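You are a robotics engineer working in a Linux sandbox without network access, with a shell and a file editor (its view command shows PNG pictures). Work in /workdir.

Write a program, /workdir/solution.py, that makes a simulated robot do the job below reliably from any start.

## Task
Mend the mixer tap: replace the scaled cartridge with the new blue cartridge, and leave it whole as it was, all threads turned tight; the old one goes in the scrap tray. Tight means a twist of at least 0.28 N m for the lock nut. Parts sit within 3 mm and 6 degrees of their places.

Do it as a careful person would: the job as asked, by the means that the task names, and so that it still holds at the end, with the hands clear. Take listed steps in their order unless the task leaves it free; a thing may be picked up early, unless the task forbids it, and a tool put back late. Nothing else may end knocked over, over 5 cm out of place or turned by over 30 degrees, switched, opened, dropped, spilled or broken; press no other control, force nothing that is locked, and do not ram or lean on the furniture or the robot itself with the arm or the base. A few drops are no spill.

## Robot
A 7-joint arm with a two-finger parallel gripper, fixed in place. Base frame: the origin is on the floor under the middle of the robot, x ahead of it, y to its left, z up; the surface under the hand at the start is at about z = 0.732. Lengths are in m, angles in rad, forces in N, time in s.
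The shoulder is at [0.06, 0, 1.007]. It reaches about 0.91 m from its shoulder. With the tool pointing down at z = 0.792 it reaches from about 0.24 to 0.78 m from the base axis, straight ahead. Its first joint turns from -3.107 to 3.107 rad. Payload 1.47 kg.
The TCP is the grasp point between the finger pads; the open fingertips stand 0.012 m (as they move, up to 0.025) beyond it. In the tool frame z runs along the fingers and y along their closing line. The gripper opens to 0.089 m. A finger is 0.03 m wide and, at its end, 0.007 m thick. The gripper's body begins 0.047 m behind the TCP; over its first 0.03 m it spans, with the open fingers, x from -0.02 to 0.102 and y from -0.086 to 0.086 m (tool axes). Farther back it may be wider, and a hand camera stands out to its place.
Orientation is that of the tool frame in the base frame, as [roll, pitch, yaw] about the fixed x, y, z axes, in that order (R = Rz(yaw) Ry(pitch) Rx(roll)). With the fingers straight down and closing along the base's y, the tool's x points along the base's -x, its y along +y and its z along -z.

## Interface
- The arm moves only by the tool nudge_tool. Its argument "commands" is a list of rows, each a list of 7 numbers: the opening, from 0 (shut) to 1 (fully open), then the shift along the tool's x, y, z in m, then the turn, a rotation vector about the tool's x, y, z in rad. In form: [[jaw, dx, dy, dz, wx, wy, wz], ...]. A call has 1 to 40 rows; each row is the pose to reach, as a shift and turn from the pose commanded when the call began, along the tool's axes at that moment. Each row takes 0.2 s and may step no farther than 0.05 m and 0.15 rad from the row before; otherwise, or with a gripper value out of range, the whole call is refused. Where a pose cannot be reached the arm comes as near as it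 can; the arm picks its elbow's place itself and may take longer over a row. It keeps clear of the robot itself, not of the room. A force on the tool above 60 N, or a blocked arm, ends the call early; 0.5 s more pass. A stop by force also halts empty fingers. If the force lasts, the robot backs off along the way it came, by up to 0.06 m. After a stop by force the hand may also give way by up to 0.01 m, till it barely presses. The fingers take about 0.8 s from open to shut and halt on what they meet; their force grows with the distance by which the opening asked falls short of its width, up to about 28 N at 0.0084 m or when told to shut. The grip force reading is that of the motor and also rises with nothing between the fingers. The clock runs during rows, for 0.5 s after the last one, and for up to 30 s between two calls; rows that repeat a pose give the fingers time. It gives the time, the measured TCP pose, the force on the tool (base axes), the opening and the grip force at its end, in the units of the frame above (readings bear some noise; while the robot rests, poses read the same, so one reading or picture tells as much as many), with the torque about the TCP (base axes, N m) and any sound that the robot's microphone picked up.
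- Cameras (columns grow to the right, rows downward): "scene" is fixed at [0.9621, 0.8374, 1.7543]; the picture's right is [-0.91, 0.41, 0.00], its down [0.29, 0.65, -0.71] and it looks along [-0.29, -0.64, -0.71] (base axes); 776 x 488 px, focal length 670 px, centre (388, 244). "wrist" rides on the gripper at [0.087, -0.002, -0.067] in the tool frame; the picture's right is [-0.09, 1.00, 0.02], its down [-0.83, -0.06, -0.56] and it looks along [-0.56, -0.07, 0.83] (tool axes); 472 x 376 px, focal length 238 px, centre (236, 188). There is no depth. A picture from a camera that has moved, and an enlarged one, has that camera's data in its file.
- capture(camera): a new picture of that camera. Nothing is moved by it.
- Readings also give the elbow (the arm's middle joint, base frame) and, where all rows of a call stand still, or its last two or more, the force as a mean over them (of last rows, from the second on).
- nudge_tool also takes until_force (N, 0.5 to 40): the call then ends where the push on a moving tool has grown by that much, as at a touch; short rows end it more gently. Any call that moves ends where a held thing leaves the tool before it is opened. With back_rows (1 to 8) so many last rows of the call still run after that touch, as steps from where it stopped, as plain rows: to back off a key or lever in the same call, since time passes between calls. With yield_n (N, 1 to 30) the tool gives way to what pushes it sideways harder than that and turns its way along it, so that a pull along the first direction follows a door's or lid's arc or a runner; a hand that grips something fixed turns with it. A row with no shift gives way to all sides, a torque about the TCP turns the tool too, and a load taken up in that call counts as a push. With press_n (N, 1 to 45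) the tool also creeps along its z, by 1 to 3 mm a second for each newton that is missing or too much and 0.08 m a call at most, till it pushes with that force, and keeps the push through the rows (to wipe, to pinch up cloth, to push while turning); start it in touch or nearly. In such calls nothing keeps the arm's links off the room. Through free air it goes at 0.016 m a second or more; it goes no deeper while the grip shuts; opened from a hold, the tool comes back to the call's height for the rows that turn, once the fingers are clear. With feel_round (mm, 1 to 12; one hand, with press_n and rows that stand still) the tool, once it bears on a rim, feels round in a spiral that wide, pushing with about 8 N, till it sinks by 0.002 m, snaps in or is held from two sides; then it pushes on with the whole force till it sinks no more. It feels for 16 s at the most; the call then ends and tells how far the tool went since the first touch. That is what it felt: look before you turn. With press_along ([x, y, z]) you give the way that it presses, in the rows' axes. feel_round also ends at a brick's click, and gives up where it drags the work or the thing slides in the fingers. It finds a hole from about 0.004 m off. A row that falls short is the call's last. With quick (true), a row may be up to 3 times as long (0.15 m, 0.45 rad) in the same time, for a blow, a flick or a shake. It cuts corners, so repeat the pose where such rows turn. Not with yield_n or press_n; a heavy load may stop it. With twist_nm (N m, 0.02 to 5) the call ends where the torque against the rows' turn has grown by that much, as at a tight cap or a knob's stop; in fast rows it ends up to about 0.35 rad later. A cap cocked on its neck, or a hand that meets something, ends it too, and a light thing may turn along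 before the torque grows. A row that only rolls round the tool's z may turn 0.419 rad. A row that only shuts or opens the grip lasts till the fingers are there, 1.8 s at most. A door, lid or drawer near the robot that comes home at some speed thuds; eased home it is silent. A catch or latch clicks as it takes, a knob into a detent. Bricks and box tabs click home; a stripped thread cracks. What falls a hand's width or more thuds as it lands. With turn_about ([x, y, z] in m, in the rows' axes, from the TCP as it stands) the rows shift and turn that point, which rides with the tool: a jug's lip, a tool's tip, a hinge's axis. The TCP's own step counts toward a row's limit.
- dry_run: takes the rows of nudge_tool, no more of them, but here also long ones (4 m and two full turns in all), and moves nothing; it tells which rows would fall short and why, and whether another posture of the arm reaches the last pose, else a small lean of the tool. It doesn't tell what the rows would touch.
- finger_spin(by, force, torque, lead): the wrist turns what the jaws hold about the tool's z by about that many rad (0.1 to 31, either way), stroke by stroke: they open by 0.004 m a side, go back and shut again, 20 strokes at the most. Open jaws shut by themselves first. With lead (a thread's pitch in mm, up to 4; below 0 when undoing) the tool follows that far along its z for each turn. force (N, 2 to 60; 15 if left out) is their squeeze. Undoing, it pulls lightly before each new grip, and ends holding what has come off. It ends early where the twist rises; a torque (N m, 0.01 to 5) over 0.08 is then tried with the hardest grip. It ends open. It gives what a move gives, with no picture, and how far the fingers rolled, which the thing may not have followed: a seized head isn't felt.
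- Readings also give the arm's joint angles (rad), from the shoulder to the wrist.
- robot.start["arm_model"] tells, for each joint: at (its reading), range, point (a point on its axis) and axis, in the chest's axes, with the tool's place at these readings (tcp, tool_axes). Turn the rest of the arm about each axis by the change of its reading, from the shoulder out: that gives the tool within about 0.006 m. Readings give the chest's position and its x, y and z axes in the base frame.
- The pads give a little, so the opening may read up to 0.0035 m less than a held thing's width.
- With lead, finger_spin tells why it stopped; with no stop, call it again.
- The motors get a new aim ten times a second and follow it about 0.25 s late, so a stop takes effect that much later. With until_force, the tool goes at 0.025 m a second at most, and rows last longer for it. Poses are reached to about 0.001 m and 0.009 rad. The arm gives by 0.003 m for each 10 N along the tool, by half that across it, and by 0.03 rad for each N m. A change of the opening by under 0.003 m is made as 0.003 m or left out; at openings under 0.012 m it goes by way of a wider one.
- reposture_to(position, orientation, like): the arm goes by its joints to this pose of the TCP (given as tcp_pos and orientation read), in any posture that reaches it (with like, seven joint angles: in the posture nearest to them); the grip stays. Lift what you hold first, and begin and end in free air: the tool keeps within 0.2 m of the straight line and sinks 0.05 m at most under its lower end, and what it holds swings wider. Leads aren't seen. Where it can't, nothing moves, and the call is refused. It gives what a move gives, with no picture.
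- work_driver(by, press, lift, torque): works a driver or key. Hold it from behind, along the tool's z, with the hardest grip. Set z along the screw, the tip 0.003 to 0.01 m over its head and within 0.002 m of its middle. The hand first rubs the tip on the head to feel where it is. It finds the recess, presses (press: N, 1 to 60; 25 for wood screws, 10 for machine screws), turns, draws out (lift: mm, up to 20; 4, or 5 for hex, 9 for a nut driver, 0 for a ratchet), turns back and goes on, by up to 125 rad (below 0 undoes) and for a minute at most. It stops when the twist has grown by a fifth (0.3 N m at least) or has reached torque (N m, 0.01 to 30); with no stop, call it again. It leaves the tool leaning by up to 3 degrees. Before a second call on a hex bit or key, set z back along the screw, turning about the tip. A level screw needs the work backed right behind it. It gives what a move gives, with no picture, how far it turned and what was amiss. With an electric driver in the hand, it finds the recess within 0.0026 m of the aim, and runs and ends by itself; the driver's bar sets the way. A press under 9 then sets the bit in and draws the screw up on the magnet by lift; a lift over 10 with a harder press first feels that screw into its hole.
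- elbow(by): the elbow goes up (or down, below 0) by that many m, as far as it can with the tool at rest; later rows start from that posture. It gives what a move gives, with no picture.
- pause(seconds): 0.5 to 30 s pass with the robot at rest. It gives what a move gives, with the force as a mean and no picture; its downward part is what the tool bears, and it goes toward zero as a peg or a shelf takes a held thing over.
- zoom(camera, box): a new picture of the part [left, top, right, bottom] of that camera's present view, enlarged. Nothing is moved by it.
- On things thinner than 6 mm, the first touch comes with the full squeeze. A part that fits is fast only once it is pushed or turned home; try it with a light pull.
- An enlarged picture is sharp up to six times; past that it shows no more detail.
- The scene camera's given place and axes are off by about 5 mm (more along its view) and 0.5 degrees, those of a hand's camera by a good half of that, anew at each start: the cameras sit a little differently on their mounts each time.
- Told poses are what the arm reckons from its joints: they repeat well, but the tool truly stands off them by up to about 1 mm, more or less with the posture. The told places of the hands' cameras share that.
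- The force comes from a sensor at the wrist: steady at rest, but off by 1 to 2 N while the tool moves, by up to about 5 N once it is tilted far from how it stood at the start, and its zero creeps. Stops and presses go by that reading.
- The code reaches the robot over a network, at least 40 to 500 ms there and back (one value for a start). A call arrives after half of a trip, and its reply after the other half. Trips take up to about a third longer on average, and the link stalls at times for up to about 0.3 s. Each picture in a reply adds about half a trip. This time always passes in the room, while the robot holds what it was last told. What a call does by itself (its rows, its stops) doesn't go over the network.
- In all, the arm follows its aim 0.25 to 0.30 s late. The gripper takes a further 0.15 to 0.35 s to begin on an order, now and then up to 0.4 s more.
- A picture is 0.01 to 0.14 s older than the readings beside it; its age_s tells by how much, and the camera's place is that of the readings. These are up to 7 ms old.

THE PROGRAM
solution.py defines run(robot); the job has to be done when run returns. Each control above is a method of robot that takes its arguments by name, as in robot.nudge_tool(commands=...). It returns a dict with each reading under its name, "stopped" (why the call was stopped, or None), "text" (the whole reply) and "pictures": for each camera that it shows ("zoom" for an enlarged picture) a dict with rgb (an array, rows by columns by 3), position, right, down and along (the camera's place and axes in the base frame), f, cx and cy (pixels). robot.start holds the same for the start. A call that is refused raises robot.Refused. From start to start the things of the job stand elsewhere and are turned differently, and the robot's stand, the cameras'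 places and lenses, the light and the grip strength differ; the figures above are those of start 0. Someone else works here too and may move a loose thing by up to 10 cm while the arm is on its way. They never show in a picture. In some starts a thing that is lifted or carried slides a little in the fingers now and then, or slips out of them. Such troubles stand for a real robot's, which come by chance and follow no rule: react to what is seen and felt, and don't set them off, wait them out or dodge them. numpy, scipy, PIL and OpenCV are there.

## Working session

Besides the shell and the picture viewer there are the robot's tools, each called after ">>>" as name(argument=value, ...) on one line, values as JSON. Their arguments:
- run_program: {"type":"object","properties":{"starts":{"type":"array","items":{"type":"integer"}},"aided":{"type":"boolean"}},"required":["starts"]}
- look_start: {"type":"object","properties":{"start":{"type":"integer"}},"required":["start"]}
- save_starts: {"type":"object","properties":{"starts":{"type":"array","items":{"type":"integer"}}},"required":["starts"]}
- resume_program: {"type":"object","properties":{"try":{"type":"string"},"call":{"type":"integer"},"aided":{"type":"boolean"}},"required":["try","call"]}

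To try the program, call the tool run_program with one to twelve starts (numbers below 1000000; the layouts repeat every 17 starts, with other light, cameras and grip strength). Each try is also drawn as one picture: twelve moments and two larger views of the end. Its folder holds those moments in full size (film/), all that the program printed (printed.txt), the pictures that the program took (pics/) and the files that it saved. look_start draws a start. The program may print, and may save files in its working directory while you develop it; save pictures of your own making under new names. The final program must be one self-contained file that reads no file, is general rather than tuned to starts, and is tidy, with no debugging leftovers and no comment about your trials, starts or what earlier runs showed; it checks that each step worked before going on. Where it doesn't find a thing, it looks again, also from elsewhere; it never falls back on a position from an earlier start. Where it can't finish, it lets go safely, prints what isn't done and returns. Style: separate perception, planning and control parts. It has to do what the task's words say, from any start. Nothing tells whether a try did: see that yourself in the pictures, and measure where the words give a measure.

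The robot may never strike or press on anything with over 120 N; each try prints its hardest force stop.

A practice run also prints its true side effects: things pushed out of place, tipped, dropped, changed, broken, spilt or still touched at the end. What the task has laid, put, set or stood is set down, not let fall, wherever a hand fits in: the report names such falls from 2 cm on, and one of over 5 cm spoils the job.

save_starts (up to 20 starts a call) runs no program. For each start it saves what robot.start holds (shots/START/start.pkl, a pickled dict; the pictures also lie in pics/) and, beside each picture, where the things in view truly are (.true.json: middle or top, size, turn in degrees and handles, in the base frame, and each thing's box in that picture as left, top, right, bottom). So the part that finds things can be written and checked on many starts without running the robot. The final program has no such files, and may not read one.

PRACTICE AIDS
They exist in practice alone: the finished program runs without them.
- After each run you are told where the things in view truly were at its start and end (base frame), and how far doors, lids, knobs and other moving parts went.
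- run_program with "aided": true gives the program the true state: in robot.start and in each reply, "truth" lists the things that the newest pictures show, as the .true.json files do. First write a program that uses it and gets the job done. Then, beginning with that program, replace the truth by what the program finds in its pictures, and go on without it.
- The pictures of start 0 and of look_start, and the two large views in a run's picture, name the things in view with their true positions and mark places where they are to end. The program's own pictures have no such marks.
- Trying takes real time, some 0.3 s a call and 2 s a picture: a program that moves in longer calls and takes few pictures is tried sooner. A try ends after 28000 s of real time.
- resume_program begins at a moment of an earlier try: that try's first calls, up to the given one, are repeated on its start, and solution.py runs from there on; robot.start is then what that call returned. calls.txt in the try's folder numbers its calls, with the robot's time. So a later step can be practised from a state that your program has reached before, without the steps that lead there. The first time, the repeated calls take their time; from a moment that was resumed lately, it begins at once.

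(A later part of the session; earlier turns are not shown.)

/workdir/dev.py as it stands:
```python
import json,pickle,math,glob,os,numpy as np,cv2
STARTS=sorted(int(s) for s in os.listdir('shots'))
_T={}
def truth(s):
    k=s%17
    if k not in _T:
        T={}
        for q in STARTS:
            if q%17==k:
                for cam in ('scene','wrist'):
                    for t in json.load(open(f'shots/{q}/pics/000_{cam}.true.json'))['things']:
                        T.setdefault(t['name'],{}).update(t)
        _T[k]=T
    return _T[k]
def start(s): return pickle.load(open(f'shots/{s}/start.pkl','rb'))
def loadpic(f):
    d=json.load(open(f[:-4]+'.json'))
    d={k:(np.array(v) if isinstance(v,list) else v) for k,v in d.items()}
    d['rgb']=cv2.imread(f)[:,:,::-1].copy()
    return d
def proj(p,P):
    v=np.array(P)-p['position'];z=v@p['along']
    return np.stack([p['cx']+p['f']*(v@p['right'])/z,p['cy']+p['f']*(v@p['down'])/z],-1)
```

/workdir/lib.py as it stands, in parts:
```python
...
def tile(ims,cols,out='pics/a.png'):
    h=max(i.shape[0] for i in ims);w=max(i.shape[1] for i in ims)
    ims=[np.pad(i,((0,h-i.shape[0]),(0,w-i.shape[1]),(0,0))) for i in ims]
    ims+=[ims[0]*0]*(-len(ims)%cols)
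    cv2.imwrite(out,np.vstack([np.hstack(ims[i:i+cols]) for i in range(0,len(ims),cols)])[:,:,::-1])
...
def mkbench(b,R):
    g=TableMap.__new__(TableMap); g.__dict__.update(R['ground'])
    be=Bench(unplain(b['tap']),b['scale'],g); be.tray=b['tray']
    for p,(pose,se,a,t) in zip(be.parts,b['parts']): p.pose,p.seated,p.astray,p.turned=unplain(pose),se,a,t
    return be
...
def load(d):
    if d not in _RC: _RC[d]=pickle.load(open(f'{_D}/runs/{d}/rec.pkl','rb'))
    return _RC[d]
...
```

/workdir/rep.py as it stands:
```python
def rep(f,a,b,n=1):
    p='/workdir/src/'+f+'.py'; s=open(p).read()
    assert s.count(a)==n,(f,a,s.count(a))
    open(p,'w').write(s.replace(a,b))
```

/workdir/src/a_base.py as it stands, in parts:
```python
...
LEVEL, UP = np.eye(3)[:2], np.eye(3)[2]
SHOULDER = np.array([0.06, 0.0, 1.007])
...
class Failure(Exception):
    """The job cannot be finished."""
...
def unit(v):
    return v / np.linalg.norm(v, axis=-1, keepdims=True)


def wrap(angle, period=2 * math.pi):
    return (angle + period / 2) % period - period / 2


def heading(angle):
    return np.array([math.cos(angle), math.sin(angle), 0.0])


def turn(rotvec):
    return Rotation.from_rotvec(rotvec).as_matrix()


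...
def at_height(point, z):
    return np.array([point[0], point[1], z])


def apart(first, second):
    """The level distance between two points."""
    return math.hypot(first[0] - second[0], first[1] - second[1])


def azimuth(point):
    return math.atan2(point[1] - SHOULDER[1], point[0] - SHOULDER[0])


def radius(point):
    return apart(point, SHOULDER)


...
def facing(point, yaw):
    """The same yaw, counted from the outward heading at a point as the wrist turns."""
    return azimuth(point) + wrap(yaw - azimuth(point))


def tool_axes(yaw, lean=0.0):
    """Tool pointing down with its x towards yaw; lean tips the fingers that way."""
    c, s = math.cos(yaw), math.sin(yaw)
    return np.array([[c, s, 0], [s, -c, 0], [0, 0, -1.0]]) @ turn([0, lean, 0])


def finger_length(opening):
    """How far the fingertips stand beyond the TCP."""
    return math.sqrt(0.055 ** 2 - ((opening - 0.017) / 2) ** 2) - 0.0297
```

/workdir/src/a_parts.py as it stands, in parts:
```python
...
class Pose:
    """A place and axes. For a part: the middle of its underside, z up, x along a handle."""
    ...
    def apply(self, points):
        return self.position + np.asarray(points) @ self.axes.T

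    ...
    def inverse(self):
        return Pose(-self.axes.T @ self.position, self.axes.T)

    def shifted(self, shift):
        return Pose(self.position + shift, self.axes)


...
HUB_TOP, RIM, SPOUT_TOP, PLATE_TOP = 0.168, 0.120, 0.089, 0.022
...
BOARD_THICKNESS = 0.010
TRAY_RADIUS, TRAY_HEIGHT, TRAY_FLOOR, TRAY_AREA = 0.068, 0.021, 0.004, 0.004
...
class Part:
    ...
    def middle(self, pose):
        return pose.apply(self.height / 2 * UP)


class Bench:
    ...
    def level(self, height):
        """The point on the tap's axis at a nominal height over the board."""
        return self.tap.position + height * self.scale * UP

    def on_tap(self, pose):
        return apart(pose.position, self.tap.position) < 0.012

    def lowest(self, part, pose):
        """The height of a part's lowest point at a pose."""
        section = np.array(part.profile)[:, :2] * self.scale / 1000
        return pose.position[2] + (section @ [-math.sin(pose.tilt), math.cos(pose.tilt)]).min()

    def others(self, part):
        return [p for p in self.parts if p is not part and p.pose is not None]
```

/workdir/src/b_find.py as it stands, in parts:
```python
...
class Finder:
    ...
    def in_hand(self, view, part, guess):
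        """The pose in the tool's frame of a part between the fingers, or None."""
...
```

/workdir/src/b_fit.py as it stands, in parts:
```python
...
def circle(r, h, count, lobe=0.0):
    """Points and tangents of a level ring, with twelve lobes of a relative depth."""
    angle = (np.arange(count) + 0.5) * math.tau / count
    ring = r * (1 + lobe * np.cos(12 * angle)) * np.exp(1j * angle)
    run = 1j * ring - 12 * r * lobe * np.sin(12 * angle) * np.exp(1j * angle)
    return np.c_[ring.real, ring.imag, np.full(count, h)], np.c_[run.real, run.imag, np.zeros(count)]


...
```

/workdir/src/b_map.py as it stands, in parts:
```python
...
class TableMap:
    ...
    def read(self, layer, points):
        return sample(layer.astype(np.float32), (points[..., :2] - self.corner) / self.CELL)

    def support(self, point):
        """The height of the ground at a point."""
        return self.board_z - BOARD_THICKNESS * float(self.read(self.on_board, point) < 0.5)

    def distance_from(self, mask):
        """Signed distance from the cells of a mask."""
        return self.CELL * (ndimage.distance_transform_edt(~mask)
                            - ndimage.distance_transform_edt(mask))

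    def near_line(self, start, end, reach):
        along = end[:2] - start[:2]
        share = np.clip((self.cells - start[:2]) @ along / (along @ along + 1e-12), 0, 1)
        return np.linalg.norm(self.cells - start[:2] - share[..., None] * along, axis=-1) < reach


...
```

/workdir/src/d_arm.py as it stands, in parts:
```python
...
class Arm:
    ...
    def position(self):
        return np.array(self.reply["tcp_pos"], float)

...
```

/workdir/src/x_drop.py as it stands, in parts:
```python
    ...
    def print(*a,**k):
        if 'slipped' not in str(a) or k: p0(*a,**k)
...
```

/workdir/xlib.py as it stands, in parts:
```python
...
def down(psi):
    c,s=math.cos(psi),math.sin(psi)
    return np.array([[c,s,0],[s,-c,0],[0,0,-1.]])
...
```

```bash
cd /workdir && ls runs | tail -60 | tr '\n' ' '; cat st.py; cat mkres.py; cat lib.py; cat rep.py; cat src/x_p.py
```

```text
015_start0 016_start0 017_start0 018_start0 019_start0 022_start0 022_start1 022_start13 022_start2 022_start4 022_start9 023_start0 023_start9 024_start200 024_start201 024_start202 024_start203 024_start205 024_start207 024_start208 024_start209 024_start210 024_start211 024_start212 025_start207 026_start201 027_start210 028_start210 029_start210 030_start0 030_start207 031_start0 031_start200 031_start202 031_start205 031_start208 031_start211 032_start300 032_start301 032_start302 032_start303 032_start304 032_start305 032_start306 032_start307 032_start309 032_start310 032_start311 033_start301 034_start310 035_start311 036_start312 036_start313 036_start314 036_start315 036_start316 036_start317 036_start318 036_start319 037_start316 import sys,glob,re,numpy as np
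for d in sorted(sum((glob.glob(f'runs/{a}*') for a in sys.argv[1:]),[])):
    L=open(d+'/log.txt').read().split('\n'); taps=[];tops=[];F=0;ex=[];el=9
    for i,l in enumerate(L):
        w=l.split()
        if not w: continue
        if w[0]=='#':
            if w[2]=='tap' and w[3]!='None': taps.append([float(w[3]),float(w[4]),float(w[9])])
            if w[2]=='TOP': tops.append(w[3][:3]+'%.1f'%float(w[-1]))
            if w[2]=='TWIST': tops.append('T'+w[3])
            if 'None' in w: ex.append(f'{w[1]}:{w[2]}-{w[3]}')
            if w[2]=='any_way_up' and int(w[1])>50 and 'None' not in w: ex.append(f"{w[1]}:FOUND {w[3]} z{w[w.index('tilt')-1]} tilt{w[w.index('tilt')+1]}")
        else:
            m=re.search(r' F (\[.*?\]) T .* e (\S+)',l)
            if m: F=max(F,np.linalg.norm(eval(m[1]))); el=min(el,float(m[2]))
            if 'out of reach' in l or 'blocked' in l or 'crack' in l: ex.append(w[0]+':'+l.split(' e ')[1][7:50])
    t=np.array(taps)-taps[0] if taps else []
    print(d[5:],'F%.0f el%.2f'%(F,el),'tap',' '.join('%.0f/%.0f'%(np.hypot(*x[:2]),x[2]) for x in t[1:]),'|',' '.join(tops),'|','; '.join(ex[:12]))
# usage: mkres.py RUN[:step|@n][:nsteps] ...  -> solution.py that resumes (chooses the state by tcp position)
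import sys,pickle,zlib,base64,subprocess
subprocess.run(['./build.sh','x_dev.py'])
out=[]
for a in sys.argv[1:]:
    d,s,k=(a.split(':')+['9'])[:3]
    R=pickle.load(open(f'runs/{d}/rec.pkl','rb'))
    st=next(x for x in R['states'] if (x['n']==int(s[1:]) if s[0]=='@' else x['step']==int(s)))
    out.append(dict(st=st,ground=R['ground'],plan=R['plan'],k=int(k),shape=R['pics']['wrist']))
    out[-1]['shape']['rgb']=out[-1]['shape']['rgb']*0
    print(d,'call',st['n'])
blob=base64.b64encode(zlib.compress(pickle.dumps(out))).decode()
open('solution.py','a').write('''
BLOB=%r
def run(robot):
    import zlib,base64
    S=min(pickle.loads(zlib.decompress(base64.b64decode(BLOB))),key=lambda s:np.linalg.norm(s['st']['arm']['aim']-robot.start.get('tcp_pos',0)) if 0 else 0) if 0 else None
    rep=robot.pause(seconds=0.5)
    S=min(pickle.loads(zlib.decompress(base64.b64decode(BLOB))),key=lambda s:np.linalg.norm(s['st']['arm']['aim']-rep['tcp_pos']))
    st=S['st']; spy=Spy(robot); spy.start=dict(rep,pictures=dict(wrist=S['shape'],scene=S['shape'])); spy.n=st['n']+1; instrument(spy); spy.step=st['step']-1
    job=Job(spy); job.arm.__dict__.update(st['arm']); sc=job.scout
    sc.eyes.mount_error=st['mount']; sc.eyes.mount_position,sc.eyes.mount_axes=st['mount0']
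    P=lambda x:None if x is None else Pose(x[1],x[2])
    g=TableMap.__new__(TableMap); g.__dict__.update(S['ground']); b=st['bench']
    be=sc.bench=Bench(P(b.get('home',b['tap'])),b['scale'],g); be.tray=b['tray']; be.tap=P(b['tap'])
    for p,(pose,se,a,t) in zip(be.parts,b['parts']): p.pose,p.seated,p.astray,p.turned=P(pose),se,a,t
    sc.hand,sc.finder=Hand(job.arm,be),Finder(be)
    sc.hand.held=st['held'] and next(p for p in be.parts if p.name==st['held'][1]); sc.hand.in_hand=P(st['in_hand'])
    keep=be.new.pose; be.new.pose=keep or be.tap; job.fitter=Fitter(sc); be.new.pose=keep
    job.fitter.planner.from_unknown,job.fitter.planner.from_step=S['plan']
    job.get_ready=lambda:0; steps=job.steps(); first=[steps[st['step']:st['step']+S['k']]]
    job.steps=lambda:first.pop() if first else steps
    if S['k']<9:
        tr=job.fitter.transfer; left=[S['k']]
        def transfer(*a):
            tr(*a); left[0]-=1
            if not left[0]: sc.track_tap(); raise Failure('test over')
        job.fitter.transfer=transfer
    try:
        if 'prelude' in globals(): prelude(job,spy)
        job.run()
    except Exception: print(traceback.format_exc()[-700:])
    finally: finish(spy,job)
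'''%blob)
import os,pickle
from dev import *
_D=os.path.dirname(os.path.abspath(__file__))
for _f in open(_D+'/src/order.txt').read().split():
    exec(compile(open(f'{_D}/src/{_f}').read(),_f,'exec'))
np.set_printoptions(precision=4,suppress=True,linewidth=200)
def mkview(d):
    v=View.__new__(View); v.__dict__.update(d)
    if v.rgb.ndim<3: v.rgb=cv2.imdecode(v.rgb,1)
    return v
def tile(ims,cols,out='pics/a.png'):
    h=max(i.shape[0] for i in ims);w=max(i.shape[1] for i in ims)
    ims=[np.pad(i,((0,h-i.shape[0]),(0,w-i.shape[1]),(0,0))) for i in ims]
    ims+=[ims[0]*0]*(-len(ims)%cols)
    cv2.imwrite(out,np.vstack([np.hstack(ims[i:i+cols]) for i in range(0,len(ims),cols)])[:,:,::-1])
def recs(d):
    R=pickle.load(open(f'{_D}/runs/{d}/rec.pkl','rb'))
    for r in R['rec']: r['view']=mkview(r['view']); r['guess']=Pose(*r['guess']); r['run']=d
    return R['rec']
def label(im,t):
    im=np.ascontiguousarray(im).copy(); cv2.putText(im,t,(3,14),0,.45,(255,0,255),1,cv2.LINE_AA); return im
def half(im,k=.6): return cv2.resize(im,None,fx=k,fy=k,interpolation=cv2.INTER_AREA)
def draw(v,sh,pose,k=1,im=None,col=(255,0,255)):
    p,t=sh.outline(pose.inverse().apply(v.position))
    if im is None: im=cv2.resize(v.rgb,None,fx=k,fy=k,interpolation=cv2.INTER_AREA if k<1 else cv2.INTER_CUBIC)
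    for q in (v.project(pose.apply(p))+.5)*k-.5: cv2.circle(im,tuple(np.int32(np.round(np.clip(q,-999,9999)*16))),8,col,-1,cv2.LINE_AA,4)
    return im
def unplain(x,bench=None):
    if isinstance(x,tuple) and x and isinstance(x[0],str):
        if x[0]=='View': return mkview(dict(x[1]))
        if x[0]=='Pose': return Pose(x[1].copy(),x[2].copy())
        if x[0]=='Part': return next(p for p in bench.parts if p.name==x[1])
    if isinstance(x,list): return [unplain(y,bench) for y in x]
    return x
def mkbench(b,R):
    g=TableMap.__new__(TableMap); g.__dict__.update(R['ground'])
    be=Bench(unplain(b['tap']),b['scale'],g); be.tray=b['tray']
    for p,(pose,se,a,t) in zip(be.parts,b['parts']): p.pose,p.seated,p.astray,p.turned=unplain(pose),se,a,t
    return be
_RC={}
def load(d):
    if d not in _RC: _RC[d]=pickle.load(open(f'{_D}/runs/{d}/rec.pkl','rb'))
    return _RC[d]
def calls(d,fn=None,ns=None):
    R=load(d)
    for r in R['rec']:
        if (fn is None or r['fn']==fn) and (ns is None or r['n'] in ns):
            be=mkbench(r['bench'],R); yield r['n'],be,unplain(r['args'],be),unplain(r['res'],be)
def show(p): return 'None' if p is None else '%.1f %.1f %.1f tilt %.1f yaw %.1f'%(*p.position*1000,math.degrees(p.tilt),math.degrees(p.yaw))
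def picfile(d,n):
    import glob
    ns=[int(l.split()[0]) for l in open(f'{_D}/runs/{d}/calls.txt') if l.split()[-1] in('zoom','capture')]
    fs=sorted((f for f in glob.glob(f'{_D}/runs/{d}/pics/*.png') if '/000_' not in f),key=lambda f:int(os.path.basename(f).split('_')[0]))
    return fs[ns.index(n)-len(ns)]
def pic(d,n): return cv2.imread(picfile(d,n))[:,:,::-1].copy()
def rep(f,a,b,n=1):
    p='/workdir/src/'+f+'.py'; s=open(p).read()
    assert s.count(a)==n,(f,a,s.count(a))
    open(p,'w').write(s.replace(a,b))

def prelude(job,spy):
    sc=job.scout; arm=job.arm; be=sc.bench; arm.set_opening(FULL_OPENING)
    sc.look_down_on(be.lever.pose.position,0,1.0); t=spy.truth['tap lever']; c=np.array(t['centre']); print(t)
    for off,h,lean in ((-1.2,0.3,.25),(1.2,0.3,.25),(1.2,0.13,0),(0,0.13,0),(-1.2,0.13,0),(0,0.05,-0.3),(-1.5,0.05,-0.3),(1.5,0.05,-0.3)):
        arm.rise(c[2]+0.2); arm.sweep(c+0.2*UP,azimuth(c)+off,lean); arm.sweep(c+h*UP,azimuth(c)+off,lean)
        spy.rec.append(dict(n=spy.n,fn='look',args=[plain(sc.eyes.look_at(c,0.065))],res=None,bench=bench_state(be)))
    raise KeyError
```

```bash
cd /workdir && grep -h "DROP" runs/03*/log.txt | awk '{$1="";$2="";print}' | sort | cut -c1-110 | head -150
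```

```text
  DROP dome [-130. 12. 108.] -> [-130. 14. 10.] tilt 180
  DROP dome [-146. -137. 193.] -> [-154. -137. 9.] tilt 180
  DROP dome [-267. -105. 78.] -> [-269. -113. 0.] tilt 180
  DROP dome [-60. 20. 180.] -> [-130. 14. 10.] tilt 180
  DROP lever [-120. -60. 32.] -> [-158. -76. 13.] tilt 0
  DROP lever [-120. -60. 67.] -> [-55. -38. 50.] tilt 125
  DROP lever [-145. -71. 68.] -> [-113. -79. 12.] tilt 0
  DROP lever [-146. -69. 180.] -> [-116. -78. 12.] tilt 0
  DROP lever [-66. -54. 176.] -> [ -67. -110. 12.] tilt 0
  DROP lever [102. 36. 176.] -> [ 91. -116. 11.] tilt 179
  DROP lever [181. 77. 111.] -> [119. 68. 24.] tilt 163
  DROP lever [181. 77. 31.] -> [215. 81. 12.] tilt 0
  DROP lever [189. 56. 66.] -> [222. 58. 13.] tilt 0
  DROP lever [192. 57. 106.] -> [224. 58. 13.] tilt 0
  DROP lever [256. 18. 170.] -> [263. 176. 1.] tilt 179
  DROP nut [ 1. 1. 179.] -> [ -1. -0. 126.] tilt 0
  DROP nut [ 84. 49. 178.] -> [71. 38. 35.] tilt 0
```

```bash
cd /workdir && cat sp2.py | head -30; grep -l "left the tool" runs/*/log.txt | tr '\n' ' '; for d in runs/02[24]* runs/03[12]*; do grep -H "mishap" $d/printed.txt | cut -c1-130; done
```

```text
import sys,glob,re,numpy as np
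for d in sorted(sum((glob.glob(f'runs/{a}*') for a in sys.argv[1:]),[])):
    L=open(d+'/log.txt').read().split('\n'); prev=None; out=[]; ctx=''
    for l in L:
        w=l.split()
        if not w: continue
        if w[0]!='#':
            if 'set_opening<grip' in l: prev=None
            if w[1]=='zoom': ctx=w[2].split('<')[2] if w[2].count('<')>1 else ''
            if 'left the tool' in l and 'press' not in w[2]: out.append(w[0]+':OUT')
        elif w[2]=='in_hand' and 'None' not in w:
            i=w.index('tilt'); v=np.array([float(w[i-3]),float(w[i-1]),float(w[i+1])])
            if prev is not None and ctx in('take','bring') and (abs(v[1]-prev[1])>0.9 or abs(v[2]-prev[2])>2 or abs(v[0]-prev[0])>2): out.append('%s:%s dx%.1f dz%.1f dt%.1f'%(w[1],w[3],*(v-prev)))
            prev=v
    print(d[5:],'; '.join(out))
runs/023_start0/log.txt runs/024_start200/log.txt runs/024_start201/log.txt runs/024_start202/log.txt runs/024_start205/log.txt runs/030_start207/log.txt runs/031_start0/log.txt runs/031_start200/log.txt runs/031_start205/log.txt runs/031_start211/log.txt runs/032_start302/log.txt runs/032_start305/log.txt runs/032_start309/log.txt runs/032_start311/log.txt runs/036_start313/log.txt runs/036_start319/log.txt runs/031_start0/printed.txt:164 mishap: a part slipped out of the fingers nut
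runs/031_start200/printed.txt:165 mishap: a part slipped out of the fingers nut
runs/031_start200/printed.txt:280 mishap: a part slipped out of the fingers new cartridge
runs/031_start205/printed.txt:408 mishap: the arm was stopped on its way 
runs/031_start208/printed.txt:405 mishap: the lever is not where it was 
runs/031_start211/printed.txt:485 mishap: the arm was stopped on its way 
runs/032_start302/printed.txt:292 mishap: the nut is not where it was 
runs/032_start306/printed.txt:405 mishap: the lever is not where it was 
runs/032_start309/printed.txt:280 mishap: a part slipped out of the fingers new cartridge
runs/032_start311/printed.txt:448 mishap: the dome did not snap home 
```

```bash
cd /workdir && cat > t19.py <<'E'
from lib import *
import json,glob
ims=[]
for d in ('036_start315','036_start318'):
    R=load(d); st=R['states'][0]; be=mkbench(st['bench'],R); g=be.ground
    im=np.zeros(g.bare.shape+(3,),np.uint8); im[g.bare]=(160,120,80); im[(g.on_board>0)&g.bare]=(80,160,100)
    im=cv2.resize(im,None,fx=1.6,fy=1.6)
    P=lambda p:tuple(np.int32((p[:2]-g.corner)/g.CELL*1.6))
    cv2.circle(im,P(SHOULDER),6,(255,255,255),-1)
    for r in (.3,.4,.5,.6,.7): cv2.circle(im,P(SHOULDER),int(r/g.CELL*1.6),(255,255,255),1)
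    ims+=[R['pics']['scene']['rgb'],im[::-1]]
tile(ims,2)
s=pickle.load(open('shots/0/start.pkl','rb'))
for j in s['arm_model']['joints'] if 'joints' in s['arm_model'] else s['arm_model']: print(j)
for t in json.load(open(glob.glob('shots/0/pics/*scene*.true.json')[0])): print({k:v for k,v in t.items() if k!='box'})
E
python3 t19.py
```

```text
at
range
point
axis
slides
tcp
tool_axesTraceback (most recent call last):
  File "/workdir/t19.py", line 15, in <module>
    for t in json.load(open(glob.glob('shots/0/pics/*scene*.true.json')[0])): print({k:v for k,v in t.items() if k!='box'})
                                                                                                    ^^^^^^^
AttributeError: 'str' object has no attribute 'items'
```

View /workdir/pics/a.png

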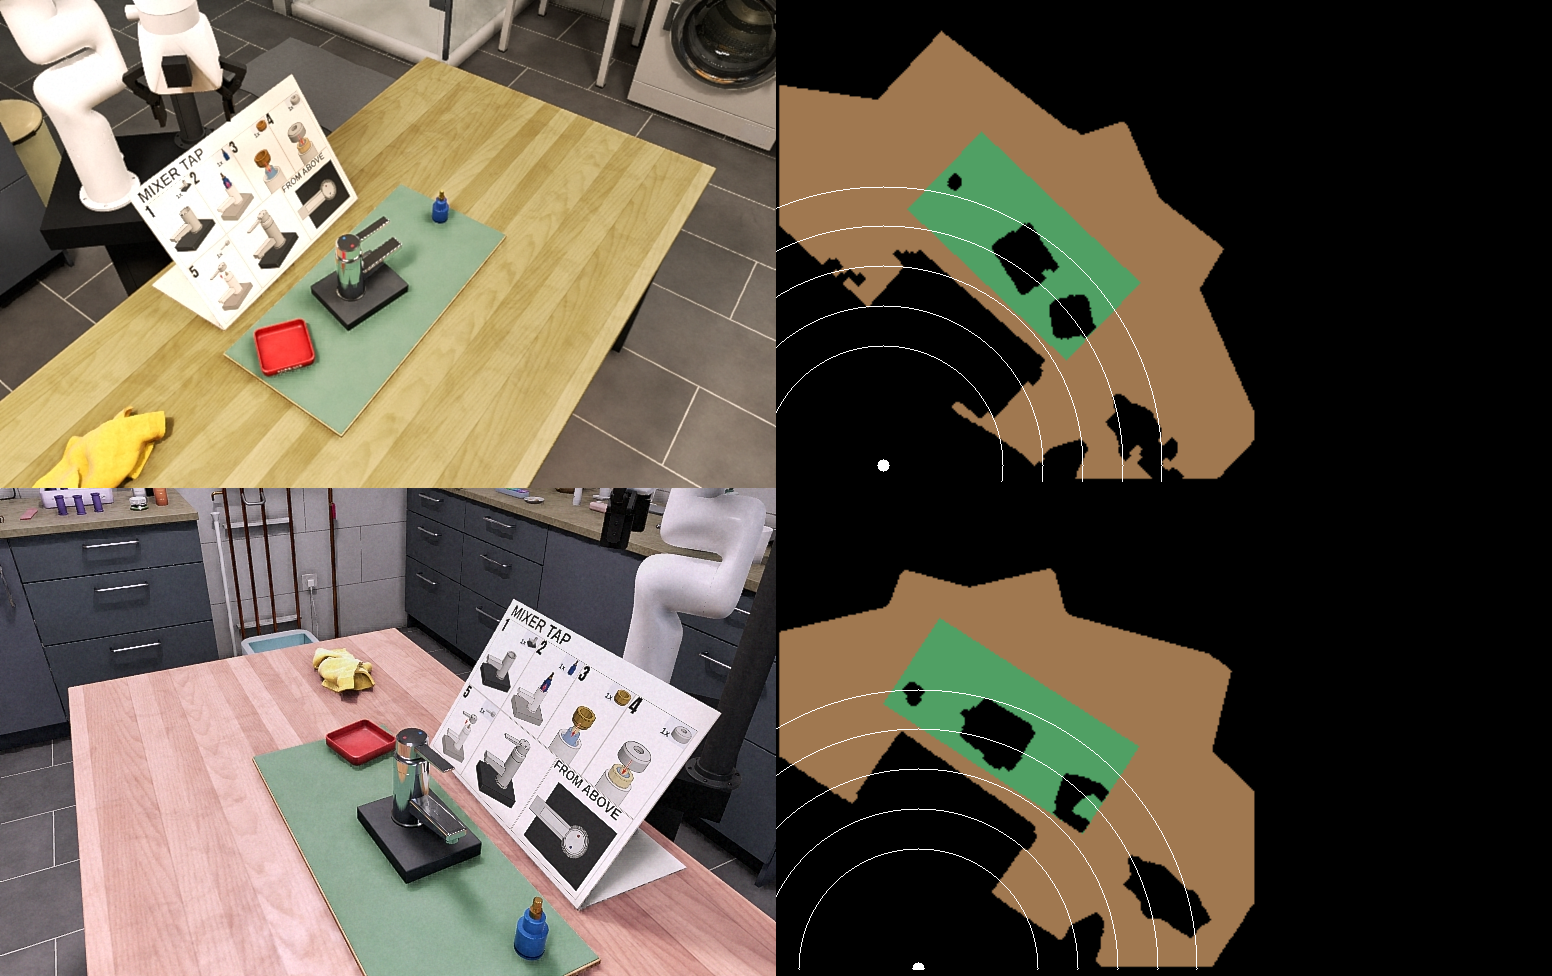

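```bash
cd /workdir && rm -rf src_v2 && cp -r src src_v2 && grep -h "resting" runs/03[126]*/log.txt | grep None | awk '{print $2,$4,$5,$6,$7,$8}' | tr '\n' ';'; echo; grep -h "resting" runs/03[12]*/log.txt | grep -v None | sed 's/.* sc \([0-9]*\).*/\1/' | sort -n | head -20 | tr '\n' ' '; python3 - <<'E'
import json,glob
t=json.load(open(glob.glob('/workdir/shots/0/pics/*scene*.true.json')[0]))
for x in (t['things'] if 'things' in t else t.values()): print({k:v for k,v in x.items() if k!='box'} if isinstance(x,dict) else x)
E
```

```text
405 lever None sc 1 TRUE;292 nut None sc 7 TRUE;405 lever None sc 8 TRUE;67 lever None sc 68 TRUE;285 nut None sc 34 TRUE;328 nut None sc 20 TRUE;
55 56 59 59 59 60 60 60 61 61 61 62 62 62 62 63 63 63 63 64 {'name': 'blue cartridge', 'centre': [0.641, 0.292, 0.785], 'size': [0.036, 0.036, 0.086], 'yaw': -80.0, 'tilt': 0, 'foot_top_z': [0.742, 0.827]}
{'name': 'cover dome', 'centre': [0.646, 0.092, 0.873], 'size': [0.052, 0.052, 0.022], 'yaw': -165.0, 'tilt': 0, 'foot_top_z': [0.862, 0.884]}
{'name': 'tap lever', 'centre': [0.637, 0.126, 0.899], 'size': [0.046, 0.117, 0.026], 'yaw': -165.0, 'tilt': 0, 'foot_top_z': [0.886, 0.912]}
{'name': 'scrap tray', 'top': [0.588, -0.082, 0.746], 'size': [0.085, 0.085], 'yaw': 64.0}
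{'name': 'mixer tap leaflet', 'centre': [0.377, 0.151, 0.865], 'size': [0.42, 0.193, 0.265], 'yaw': 91.0, 'tilt': 0, 'foot_top_z': [0.732, 0.998]}
```

```bash
cd /workdir && cat > ed1.py <<'E'
from rep import rep
rep('a_parts','''    pose: Pose = None       # None while it is in the hand
''','''    handle: float = 0.0     # its length from the axis
    pose: Pose = None       # None while it is in the hand
''')
rep('a_parts','''        return pose.apply(self.height / 2 * UP)
''','''        return pose.apply(self.height / 2 * UP)

    def hull(self, pose):
        """Points that enclose the part at a pose; the end of a handle comes last."""
        points = [self.radius * heading(k * math.tau / 8) + z * UP
                  for z in (0, self.height) for k in range(8)]
        if self.handle:
            points += [[x * self.handle, y, self.height] for x in (0.5, 0.75, 1) for y in (-0.01, 0.01)]
        return pose.apply(points)
''')
rep('a_parts','''0.046, 0.004, 0.144, 0.166),''','''0.046, 0.004, 0.144, 0.166, 0.094),''')
rep('a_parts','''HANDLE_LENGTH = 0.094
''','')
E
python3 ed1.py
cat > src/c_plan.py <<'E'


# ----------------------------------------------------------------------------
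# Planning
# ----------------------------------------------------------------------------

UPPER_ARM, FOREARM = 0.298, 0.351
WRIST_REACH = 0.618                     # from the shoulder, with the elbow still well up
LEAST_LEAN, MOST_LEAN = -0.73, 1.08     # of a hand near the ground
EASY_LEAN = 0.45                        # of a hand on its way
FINGER_GAP = 0.018                      # the opening beyond a part's width, coming and going
CLUTTER_HEIGHT = 0.27                   # what is allowed for where no bare ground was seen


def hand_points(opening):
    """Points on the outside of the fingers, the gripper's body and the camera (tool frame)."""
    fingers = [[x, side * (opening / 2 + out), z] for x in (-0.015, 0, 0.015) for side in (-1, 1)
               for out, z in ((0, 0.024), (0.007, 0.024), (0.014, 0.008), (0.02, -0.012),
                              (0.036, -0.03), (0.042, -0.047))]
    camera = [[x, y, -0.047] for x in (0.045, 0.075, 0.104) for y in (-0.03, 0, 0.03)]
    body = [at_height(0.05 * heading(angle), z)
            for angle in np.radians(np.arange(0, 360, 45)) for z in (-0.077, -0.12, -0.17)]
    return np.array(fingers + camera + body)


def wrist_place(tcp, along):
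    """The place of the wrist joint, for a tool that points along a direction."""
    flange = tcp - 0.247 * along
    out = flange - SHOULDER
    return flange - 0.076 * unit(out - np.sum(out * along, -1, keepdims=True) * along)


def forearm_points(wrist):
    """Points on the underside of the arm from the raised elbow to the wrist."""
    span, way = np.linalg.norm(wrist - SHOULDER, axis=-1, keepdims=True), unit(wrist - SHOULDER)
    ahead = np.minimum((span ** 2 + UPPER_ARM ** 2 - FOREARM ** 2) / (2 * span), UPPER_ARM)
    elbow = SHOULDER + ahead * way + np.sqrt(UPPER_ARM ** 2 - ahead ** 2) * unit(UP - way * way[..., 2:])
    return np.linspace(elbow, wrist, 9, axis=-2) - 0.06 * UP


def within_reach(tcp, axes):
    """The point itself, or the nearest one towards the shoulder that the arm reaches."""
    while np.linalg.norm(wrist_place(tcp, axes[:, 2]) - SHOULDER) > 0.64 and radius(tcp) > 0.3:
        tcp = tcp - 0.002 * heading(azimuth(tcp))
    return tcp


def upright_lean(in_hand):
    """The lean of the hand at which a part so held is upright."""
    return math.atan2(in_hand.axes[0, 2], -in_hand.axes[2, 2])


def quarter_turns(in_hand, margin=0.0):
    """By how many right angles a part so held is still tipped when it is set down."""
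    return next(count for count in (0, 1, -1, 2, -2)
                if LEAST_LEAN + margin < upright_lean(in_hand) + count * math.pi / 2 < MOST_LEAN - margin)


def footing(part, in_hand):
    """The point that a part so held will rest on, with z the way up then (tool frame)."""
    count = quarter_turns(in_hand)
    axes = turn([0, -count * math.pi / 2, 0]) @ in_hand.axes
    return Pose(part.middle(in_hand) - (part.radius if count % 2 else part.height / 2) * axes[:, 2], axes)


def holding_pose(part, in_hand, spot, yaw):
    """The tool's pose, near a yaw, that stands a part so held on a spot."""
    foot, axes = footing(part, in_hand), tool_axes(yaw)
    axis = axes @ foot.axes[:, 2]
    axes = turn(np.cross(axis, UP) / np.sinc(math.acos(np.clip(axis[2], 0, 1)) / math.pi)) @ axes
    return Pose(spot - axes @ foot.position, axes)


def laying_path(part, in_hand):
    """How to lay an upturned lever over on its handle's end, so that it turns in the fingers.

    Gives the lever's last pose and the tool's poses, with the handle's end at the origin.
    """
    upright = upright_lean(in_hand)
    last = np.clip(upright, -EASY_LEAN, 0.7)
    first, tools = last + (upright - last) / 3, []
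    for share in np.linspace(0, 1, 7):
        pose = Pose(np.zeros(3), tool_axes(0, first + share * (upright - first)) @ in_hand.axes)
        hull = part.hull(pose)
        pose = pose.shifted(-at_height(hull[-1], hull[:, 2].min()))
        axes = tool_axes(0, first + share * (last - first))
        tools.append(Pose(part.middle(pose) - axes @ part.middle(in_hand), axes))
    return pose, tools


class Planner:
    """Chooses spots and tool poses that keep the arm clear of all else."""

    def __init__(self, bench):
        self.bench, ground, tap = bench, bench.ground, bench.tap
        known = (ground.near_line(tap.apply([-0.02, 0, 0]), tap.apply([0.06, 0, 0]), 0.10)
                 | ground.near_line(bench.tray, bench.tray, TRAY_RADIUS + 0.015)
                 | ground.near_line(bench.new.pose.position, bench.new.pose.position, 0.05))
        self.from_unknown = ground.distance_from(~ground.bare & ~known)
        self.from_step = np.abs(ground.distance_from(ground.on_board > 0))

    def obstacles(self, part):
        """All but a part, as upright blocks: (top's middle, yaw, half sizes, rounding)."""
        bench, tap, scale = self.bench, self.bench.tap, self.bench.scale
        yield bench.level(RIM), 0.0, (0, 0), 0.026 * scale
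        for ahead, top, half in ((0.061, SPOUT_TOP, (0.061, 0.014)), (0.022, PLATE_TOP, (0.08, 0.0625))):
            yield tap.apply(scale * np.array([ahead, 0, top])), tap.yaw, scale * np.array(half), 0.0
        yield bench.tray + (TRAY_HEIGHT - TRAY_FLOOR) * UP, 0.0, (0, 0), TRAY_RADIUS
        if part is not bench.old:
            yield bench.tray + bench.old.height * UP, 0.0, (0, 0), bench.old.radius
        for other in bench.others(part):
            foot, head = other.pose.position, other.pose.apply(other.height * UP)
            top = other.hull(other.pose)[:, 2].max()
            yield (at_height((foot + head) / 2, top), math.atan2(*(head - foot)[1::-1]),
                   (apart(foot, head) / 2, 0), other.radius)
            if other.handle:
                half = other.handle / 2
                yield at_height(other.pose.apply([half, 0, 0]), top), other.pose.yaw, (half, 0.01), 0.0

    def clearance(self, points, part):
        """How far each point lies from everything but a part."""
        height = points[..., 2] - self.bench.tap.position[2]
        room = np.maximum(self.bench.ground.read(self.from_unknown, points) + 0.3 * height,
                          height - CLUTTER_HEIGHT)
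        for top, yaw, half, rounding in self.obstacles(part):
            local = (points - top) @ turn(yaw * UP)
            beside = np.linalg.norm(np.maximum(np.abs(local[..., :2]) - half, 0), axis=-1)
            room = np.minimum(room, np.maximum(beside - rounding, local[..., 2]))
        return room

    def reaches(self, tcp, along, part):
        """Whether the arm gets the tool there with its forearm clear."""
        wrist = wrist_place(tcp, along)
        return ((np.linalg.norm(wrist - SHOULDER, axis=-1) < WRIST_REACH)
                & (self.clearance(forearm_points(wrist), part).min(-1) > -0.005))

    def free_spot(self, part, pose, tools):
        """A level place with room for a part's pose and the tool's, given about the origin."""
        bench, ground = self.bench, self.bench.ground
        cells = ground.cells[::3, ::3].reshape(-1, 2)
        spots = np.c_[cells, np.full(len(cells), ground.board_z - BOARD_THICKNESS)]
        distance = np.linalg.norm(spots - bench.tap.position, axis=1)
        keep = (distance < 0.48) & (np.linalg.norm(cells - SHOULDER[:2], axis=1) > 0.42)
        keep &= self.clearance(spots, part) > part.radius
        spots, distance = spots[keep], distance[keep]
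        foot = 1.1 * part.hull(pose) * [1, 1, 0]
        hand = hand_points(2 * part.radius + FINGER_GAP + 0.006)
        outside = np.vstack([foot] + [tool.apply(hand) for tool in tools])
        way = np.linspace(bench.level(PLATE_TOP + 0.01), spots + (PLATE_TOP + 0.02) * UP, 20, axis=1)
        over_things = distance * (self.clearance(way, part) < 0.008).mean(1)
        comfort = 0.012 * ground.read(ground.on_board, spots) - 0.05 * distance - 0.12 * over_things
        outward = np.arctan2(*(spots - SHOULDER).T[1::-1])
        best_score, best = -np.inf, None
        for offset in np.radians(np.arange(-135, 136, 22.5)) if len(spots) else ():
            swing = turn((outward + offset)[:, None] * UP).transpose(0, 2, 1)
            farther = spots + 0.01 * unit(spots - SHOULDER)
            kept = np.flatnonzero(np.all([self.reaches(farther + tool.position @ swing,
                                                       tool.axes[:, 2] @ swing, part) for tool in tools], 0))
            if not len(kept):
                continue
            places, swing = spots[kept, None], swing[kept]
            room = np.minimum(self.clearance(places + outside @ swing, part).min(1),
                              3 * ground.read(self.from_step, places + foot @ swing).min(1) - 0.02)
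            score = (np.minimum(room, 0.035) + comfort[kept] - 0.001 * abs(offset)
                     - 0.1 * part.handle * abs(math.cos(offset)))
            score[room < 0.005] = -np.inf
            if score.max() > best_score:
                best_score, best = score.max(), (spots[kept[score.argmax()]], offset)
        if best is None:
            raise Failure(f"there is no free spot for the {part.name}")
        spot, offset = best
        return at_height(spot, ground.support(spot)), azimuth(spot) + offset

    def parking_spot(self, part, in_hand):
        """A spot for a held part and the tool's yaw there, with room to right a tipped one."""
        tools = [holding_pose(part, in_hand, np.zeros(3), 0.0)]
        pose = tools[0] * in_hand
        if quarter_turns(in_hand):
            ahead = pose.axes[0, 0] if part.handle else 0.5 - pose.axes[0, 2]
            axes = tool_axes(math.pi * (ahead < 0), 1.0)
            tools.append(Pose(self.grip_point(part, pose, axes), axes))
        return self.free_spot(part, pose, tools)

    def grip_point(self, part, pose, axes):
        """Where the TCP goes to grip a part with the tool so turned."""
        bench, along, axis = self.bench, axes[:, 2], pose.axes[:, 2]
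        askew = np.linalg.norm(np.cross(along, axis))
        tips = pose.apply((part.grip_height + 0.013 * askew + 0.008) * UP)
        tips += (0.008 if axis[2] > -0.5 else 0.014) * along
        floor = max(bench.lowest(part, pose), bench.level(RIM)[2] if bench.on_tap(pose) else -np.inf)
        tips[2] = max(tips[2], floor + 0.003 + 0.014 * abs(axes[2, 0]))
        return tips - finger_length(part.grip_width) * along

    def approach(self, part, pose, shunned=()):
        """The tool's yaw and lean for gripping a part at a pose, unlike the shunned tool axes."""
        outward, axis = azimuth(pose.position), pose.axes[:, 2]
        if part.handle:
            yaws = pose.yaw + np.array([0, math.pi])
        elif math.sin(pose.tilt) > 0.2:
            yaws = math.atan2(axis[1], axis[0]) + np.array([0, math.pi])
        else:
            yaws = outward + np.radians(np.arange(-135, 136, 15))
        hand = hand_points(2 * part.radius + FINGER_GAP)
        best_score, best = -np.inf, None
        for yaw in (facing(pose.position, yaw) for yaw in yaws if abs(wrap(yaw - outward)) < 2.8):
            for lean in np.radians(np.arange(-25, 61, 5)):
                axes = tool_axes(yaw, lean)
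                tool = Pose(self.grip_point(part, pose, axes), axes)
                room = self.clearance(tool.apply(hand), part).min()
                score = (min(room, 0.02) + 3 * min(room, 0.004) - 0.002 * abs(yaw - outward)
                         - 0.02 * abs(lean) - 0.03 * np.linalg.norm(axes[:, 2] + axis)
                         - 0.03 * abs(quarter_turns(tool.inverse() * pose, 0.1))
                         - 0.02 * sum(np.abs(np.diag(old.T @ axes)).min() > 0.92 for old in shunned)
                         - 0.012 * bool(part.handle and math.cos(yaw - pose.yaw) < 0))
                if score > best_score and self.reaches(tool.position, axes[:, 2], part):
                    best_score, best = score, (yaw, lean)
        if best is None:
            raise Failure(f"the place of the {part.name} is out of reach")
        return best
E
cat > t20.py <<'E'
from lib import *
import glob,time,sys
def planner(R,be):
    keep=be.new.pose; be.new.pose=keep or be.tap; P=Planner(be); be.new.pose=keep; P.from_unknown,P.from_step=R['plan']; return P
def rel(be,p): return (be.tap.inverse().apply(p)[:2]*1000).round().astype(int)
if __name__=='__main__':
  for d in sorted(glob.glob('runs/03[12]*')):
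    d=d[5:]; R=load(d); be=mkbench(R['states'][0]['bench'],R); P=planner(R,be); out=[]; t0=time.time()
    for p in (be.lever,be.dome,be.nut):
        ax=tool_axes(be.tap.yaw); ih=Pose(P.grip_point(p,p.pose,ax),ax).inverse()*p.pose; p.pose=None; p.seated=False
        s,y=P.parking_spot(p,ih); p.pose=holding_pose(p,ih,s,y)*ih
        out.append('%s r%.2f o%.0f'%(rel(be,s),radius(s),math.degrees(y-azimuth(s))))
    t1=time.time()
    for p,pose in ((be.old,Pose.upright(be.tray)),(be.new,be.new.pose),(be.nut,be.nut.pose),(be.dome,be.dome.pose),(be.lever,be.lever.pose)):
        y,l=P.approach(p,pose); out.append('%.0f/%.0f'%(math.degrees(y-azimuth(pose.position)),math.degrees(l)))
    print(d[9:],' '.join(out),'%.1fs %.1fs'%(t1-t0,time.time()-t1))
E
python3 t20.py; grep -h approach runs/031_start20[02]/log.txt
```

```text
0 [-128  -66] r0.68 o-90 [279   9] r0.62 o68 [-135   -2] r0.63 o22 0/0 0/0 15/0 -30/0 -90/5 1.5s 0.7s
200 [141  84] r0.63 o90 [214 248] r0.53 o45 [-334   73] r0.61 o0 0/0 -15/0 0/0 30/0 90/0 1.2s 0.7s
202 [-122  -38] r0.61 o-90 [   6 -120] r0.67 o0 [ 123 -101] r0.65 o45 0/0 0/0 0/0 0/0 -90/0 1.7s 0.7s
205 [-89 -64] r0.68 o-90 [240  64] r0.65 o113 [-258  -46] r0.68 o-45 0/0 0/5 0/0 0/0 -90/0 1.3s 0.7s
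208 [-100  -90] r0.66 o-90 [-111   46] r0.52 o112 [-243 -112] r0.68 o-45 0/0 0/0 -30/0 105/0 -90/0 1.2s 0.7s
211 [201  54] r0.66 o45 [-136  -62] r0.68 o0 [121  97] r0.58 o90 0/0 0/0 90/0 0/0 45/0 1.4s 0.7s
300 [-100 -116] r0.68 o112 [ 103 -137] r0.68 o-22 [-181  -83] r0.68 o45 0/0 0/0 0/0 0/0 113/0 2.1s 0.7s
301 [-129  -82] r0.68 o-90 [-116   38] r0.56 o112 [-123  -22] r0.62 o22 0/0 0/0 15/0 -45/0 -90/-5 1.1s 0.7s
302 [186  55] r0.68 o68 [-340   57] r0.63 o22 [151 105] r0.62 o22 0/0 0/0 0/0 0/0 67/0 1.3s 0.8s
303 [-123  -57] r0.68 o-90 [159 -84] r0.67 o45 [-325   45] r0.68 o0 0/0 0/0 0/0 15/0 -90/0 1.7s 0.8s
304 [-121  -48] r0.62 o-90 [  10 -119] r0.67 o0 [ 126 -100] r0.65 o45 0/0 0/0 0/0 0/0 -90/0 1.9s 0.7s
305 [-100  -51] r0.68 o-90 [-108   50] r0.58 o112 [248  62] r0.68 o68 0/0 0/10 0/0 105/0 -90/0 1.2s 0.7s
306 [-124  -58] r0.67 o-90 [282  20] r0.61 o-22 [-317   56] r0.65 o0 0/0 0/0 0/0 -15/0 -90/0 1.5s 0.7s
307 [-95 -56] r0.68 o-90 [244  79] r0.64 o0 [-264  -38] r0.68 o-45 0/0 0/5 0/0 0/0 -90/0 1.3s 0.7s
309 [161  87] r0.55 o90 [  14 -133] r0.68 o0 [-104 -157] r0.68 o45 0/0 0/0 0/0 0/0 90/0 1.9s 0.7s
310 [ -99 -111] r0.68 o-90 [-129  -48] r0.62 o22 [-100   62] r0.51 o90 0/0 0/0 90/0 30/0 -90/10 1.3s 0.7s
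311 [-316   37] r0.60 o-90 [143 101] r0.63 o112 [252 248] r0.60 o0 0/0 0/0 0/0 -105/0 -90/0 1.2s 0.7s
7 elbow raise_elbow<survey<explore<get_ready t 14.7 p [0.3853, 0.5286, 1.0694] F [0.0, 0.0, 0.1] T [-0.01, 0.0, 0.0] w 0.0888 e 1.2891 out of reach, approached as far as the arm can: row 1
# 175 approach nut [0. 0.]
# 249 approach old cartridge [0. 0.]
# 264 approach new cartridge [0. 0.]
# 290 approach new cartridge [0. 0.]
# 351 approach nut [0. 0.]
# 411 approach dome [15.  0.]
# 448 approach lever [68.  0.]
7 elbow raise_elbow<survey<explore<get_ready t 13.2 p [0.5526, 0.1168, 1.0701] F [-0.7, -0.1, -0.2] T [0.01, -0.1, 0.0] w 0.0887 e 1.3039 out of reach, approached as far as the arm can: row 1
# 230 approach old cartridge [0. 0.]
# 245 approach new cartridge [0. 0.]
# 305 approach nut [0. 0.]
# 378 approach dome [0. 0.]
# 423 approach lever [-45.   0.]
```

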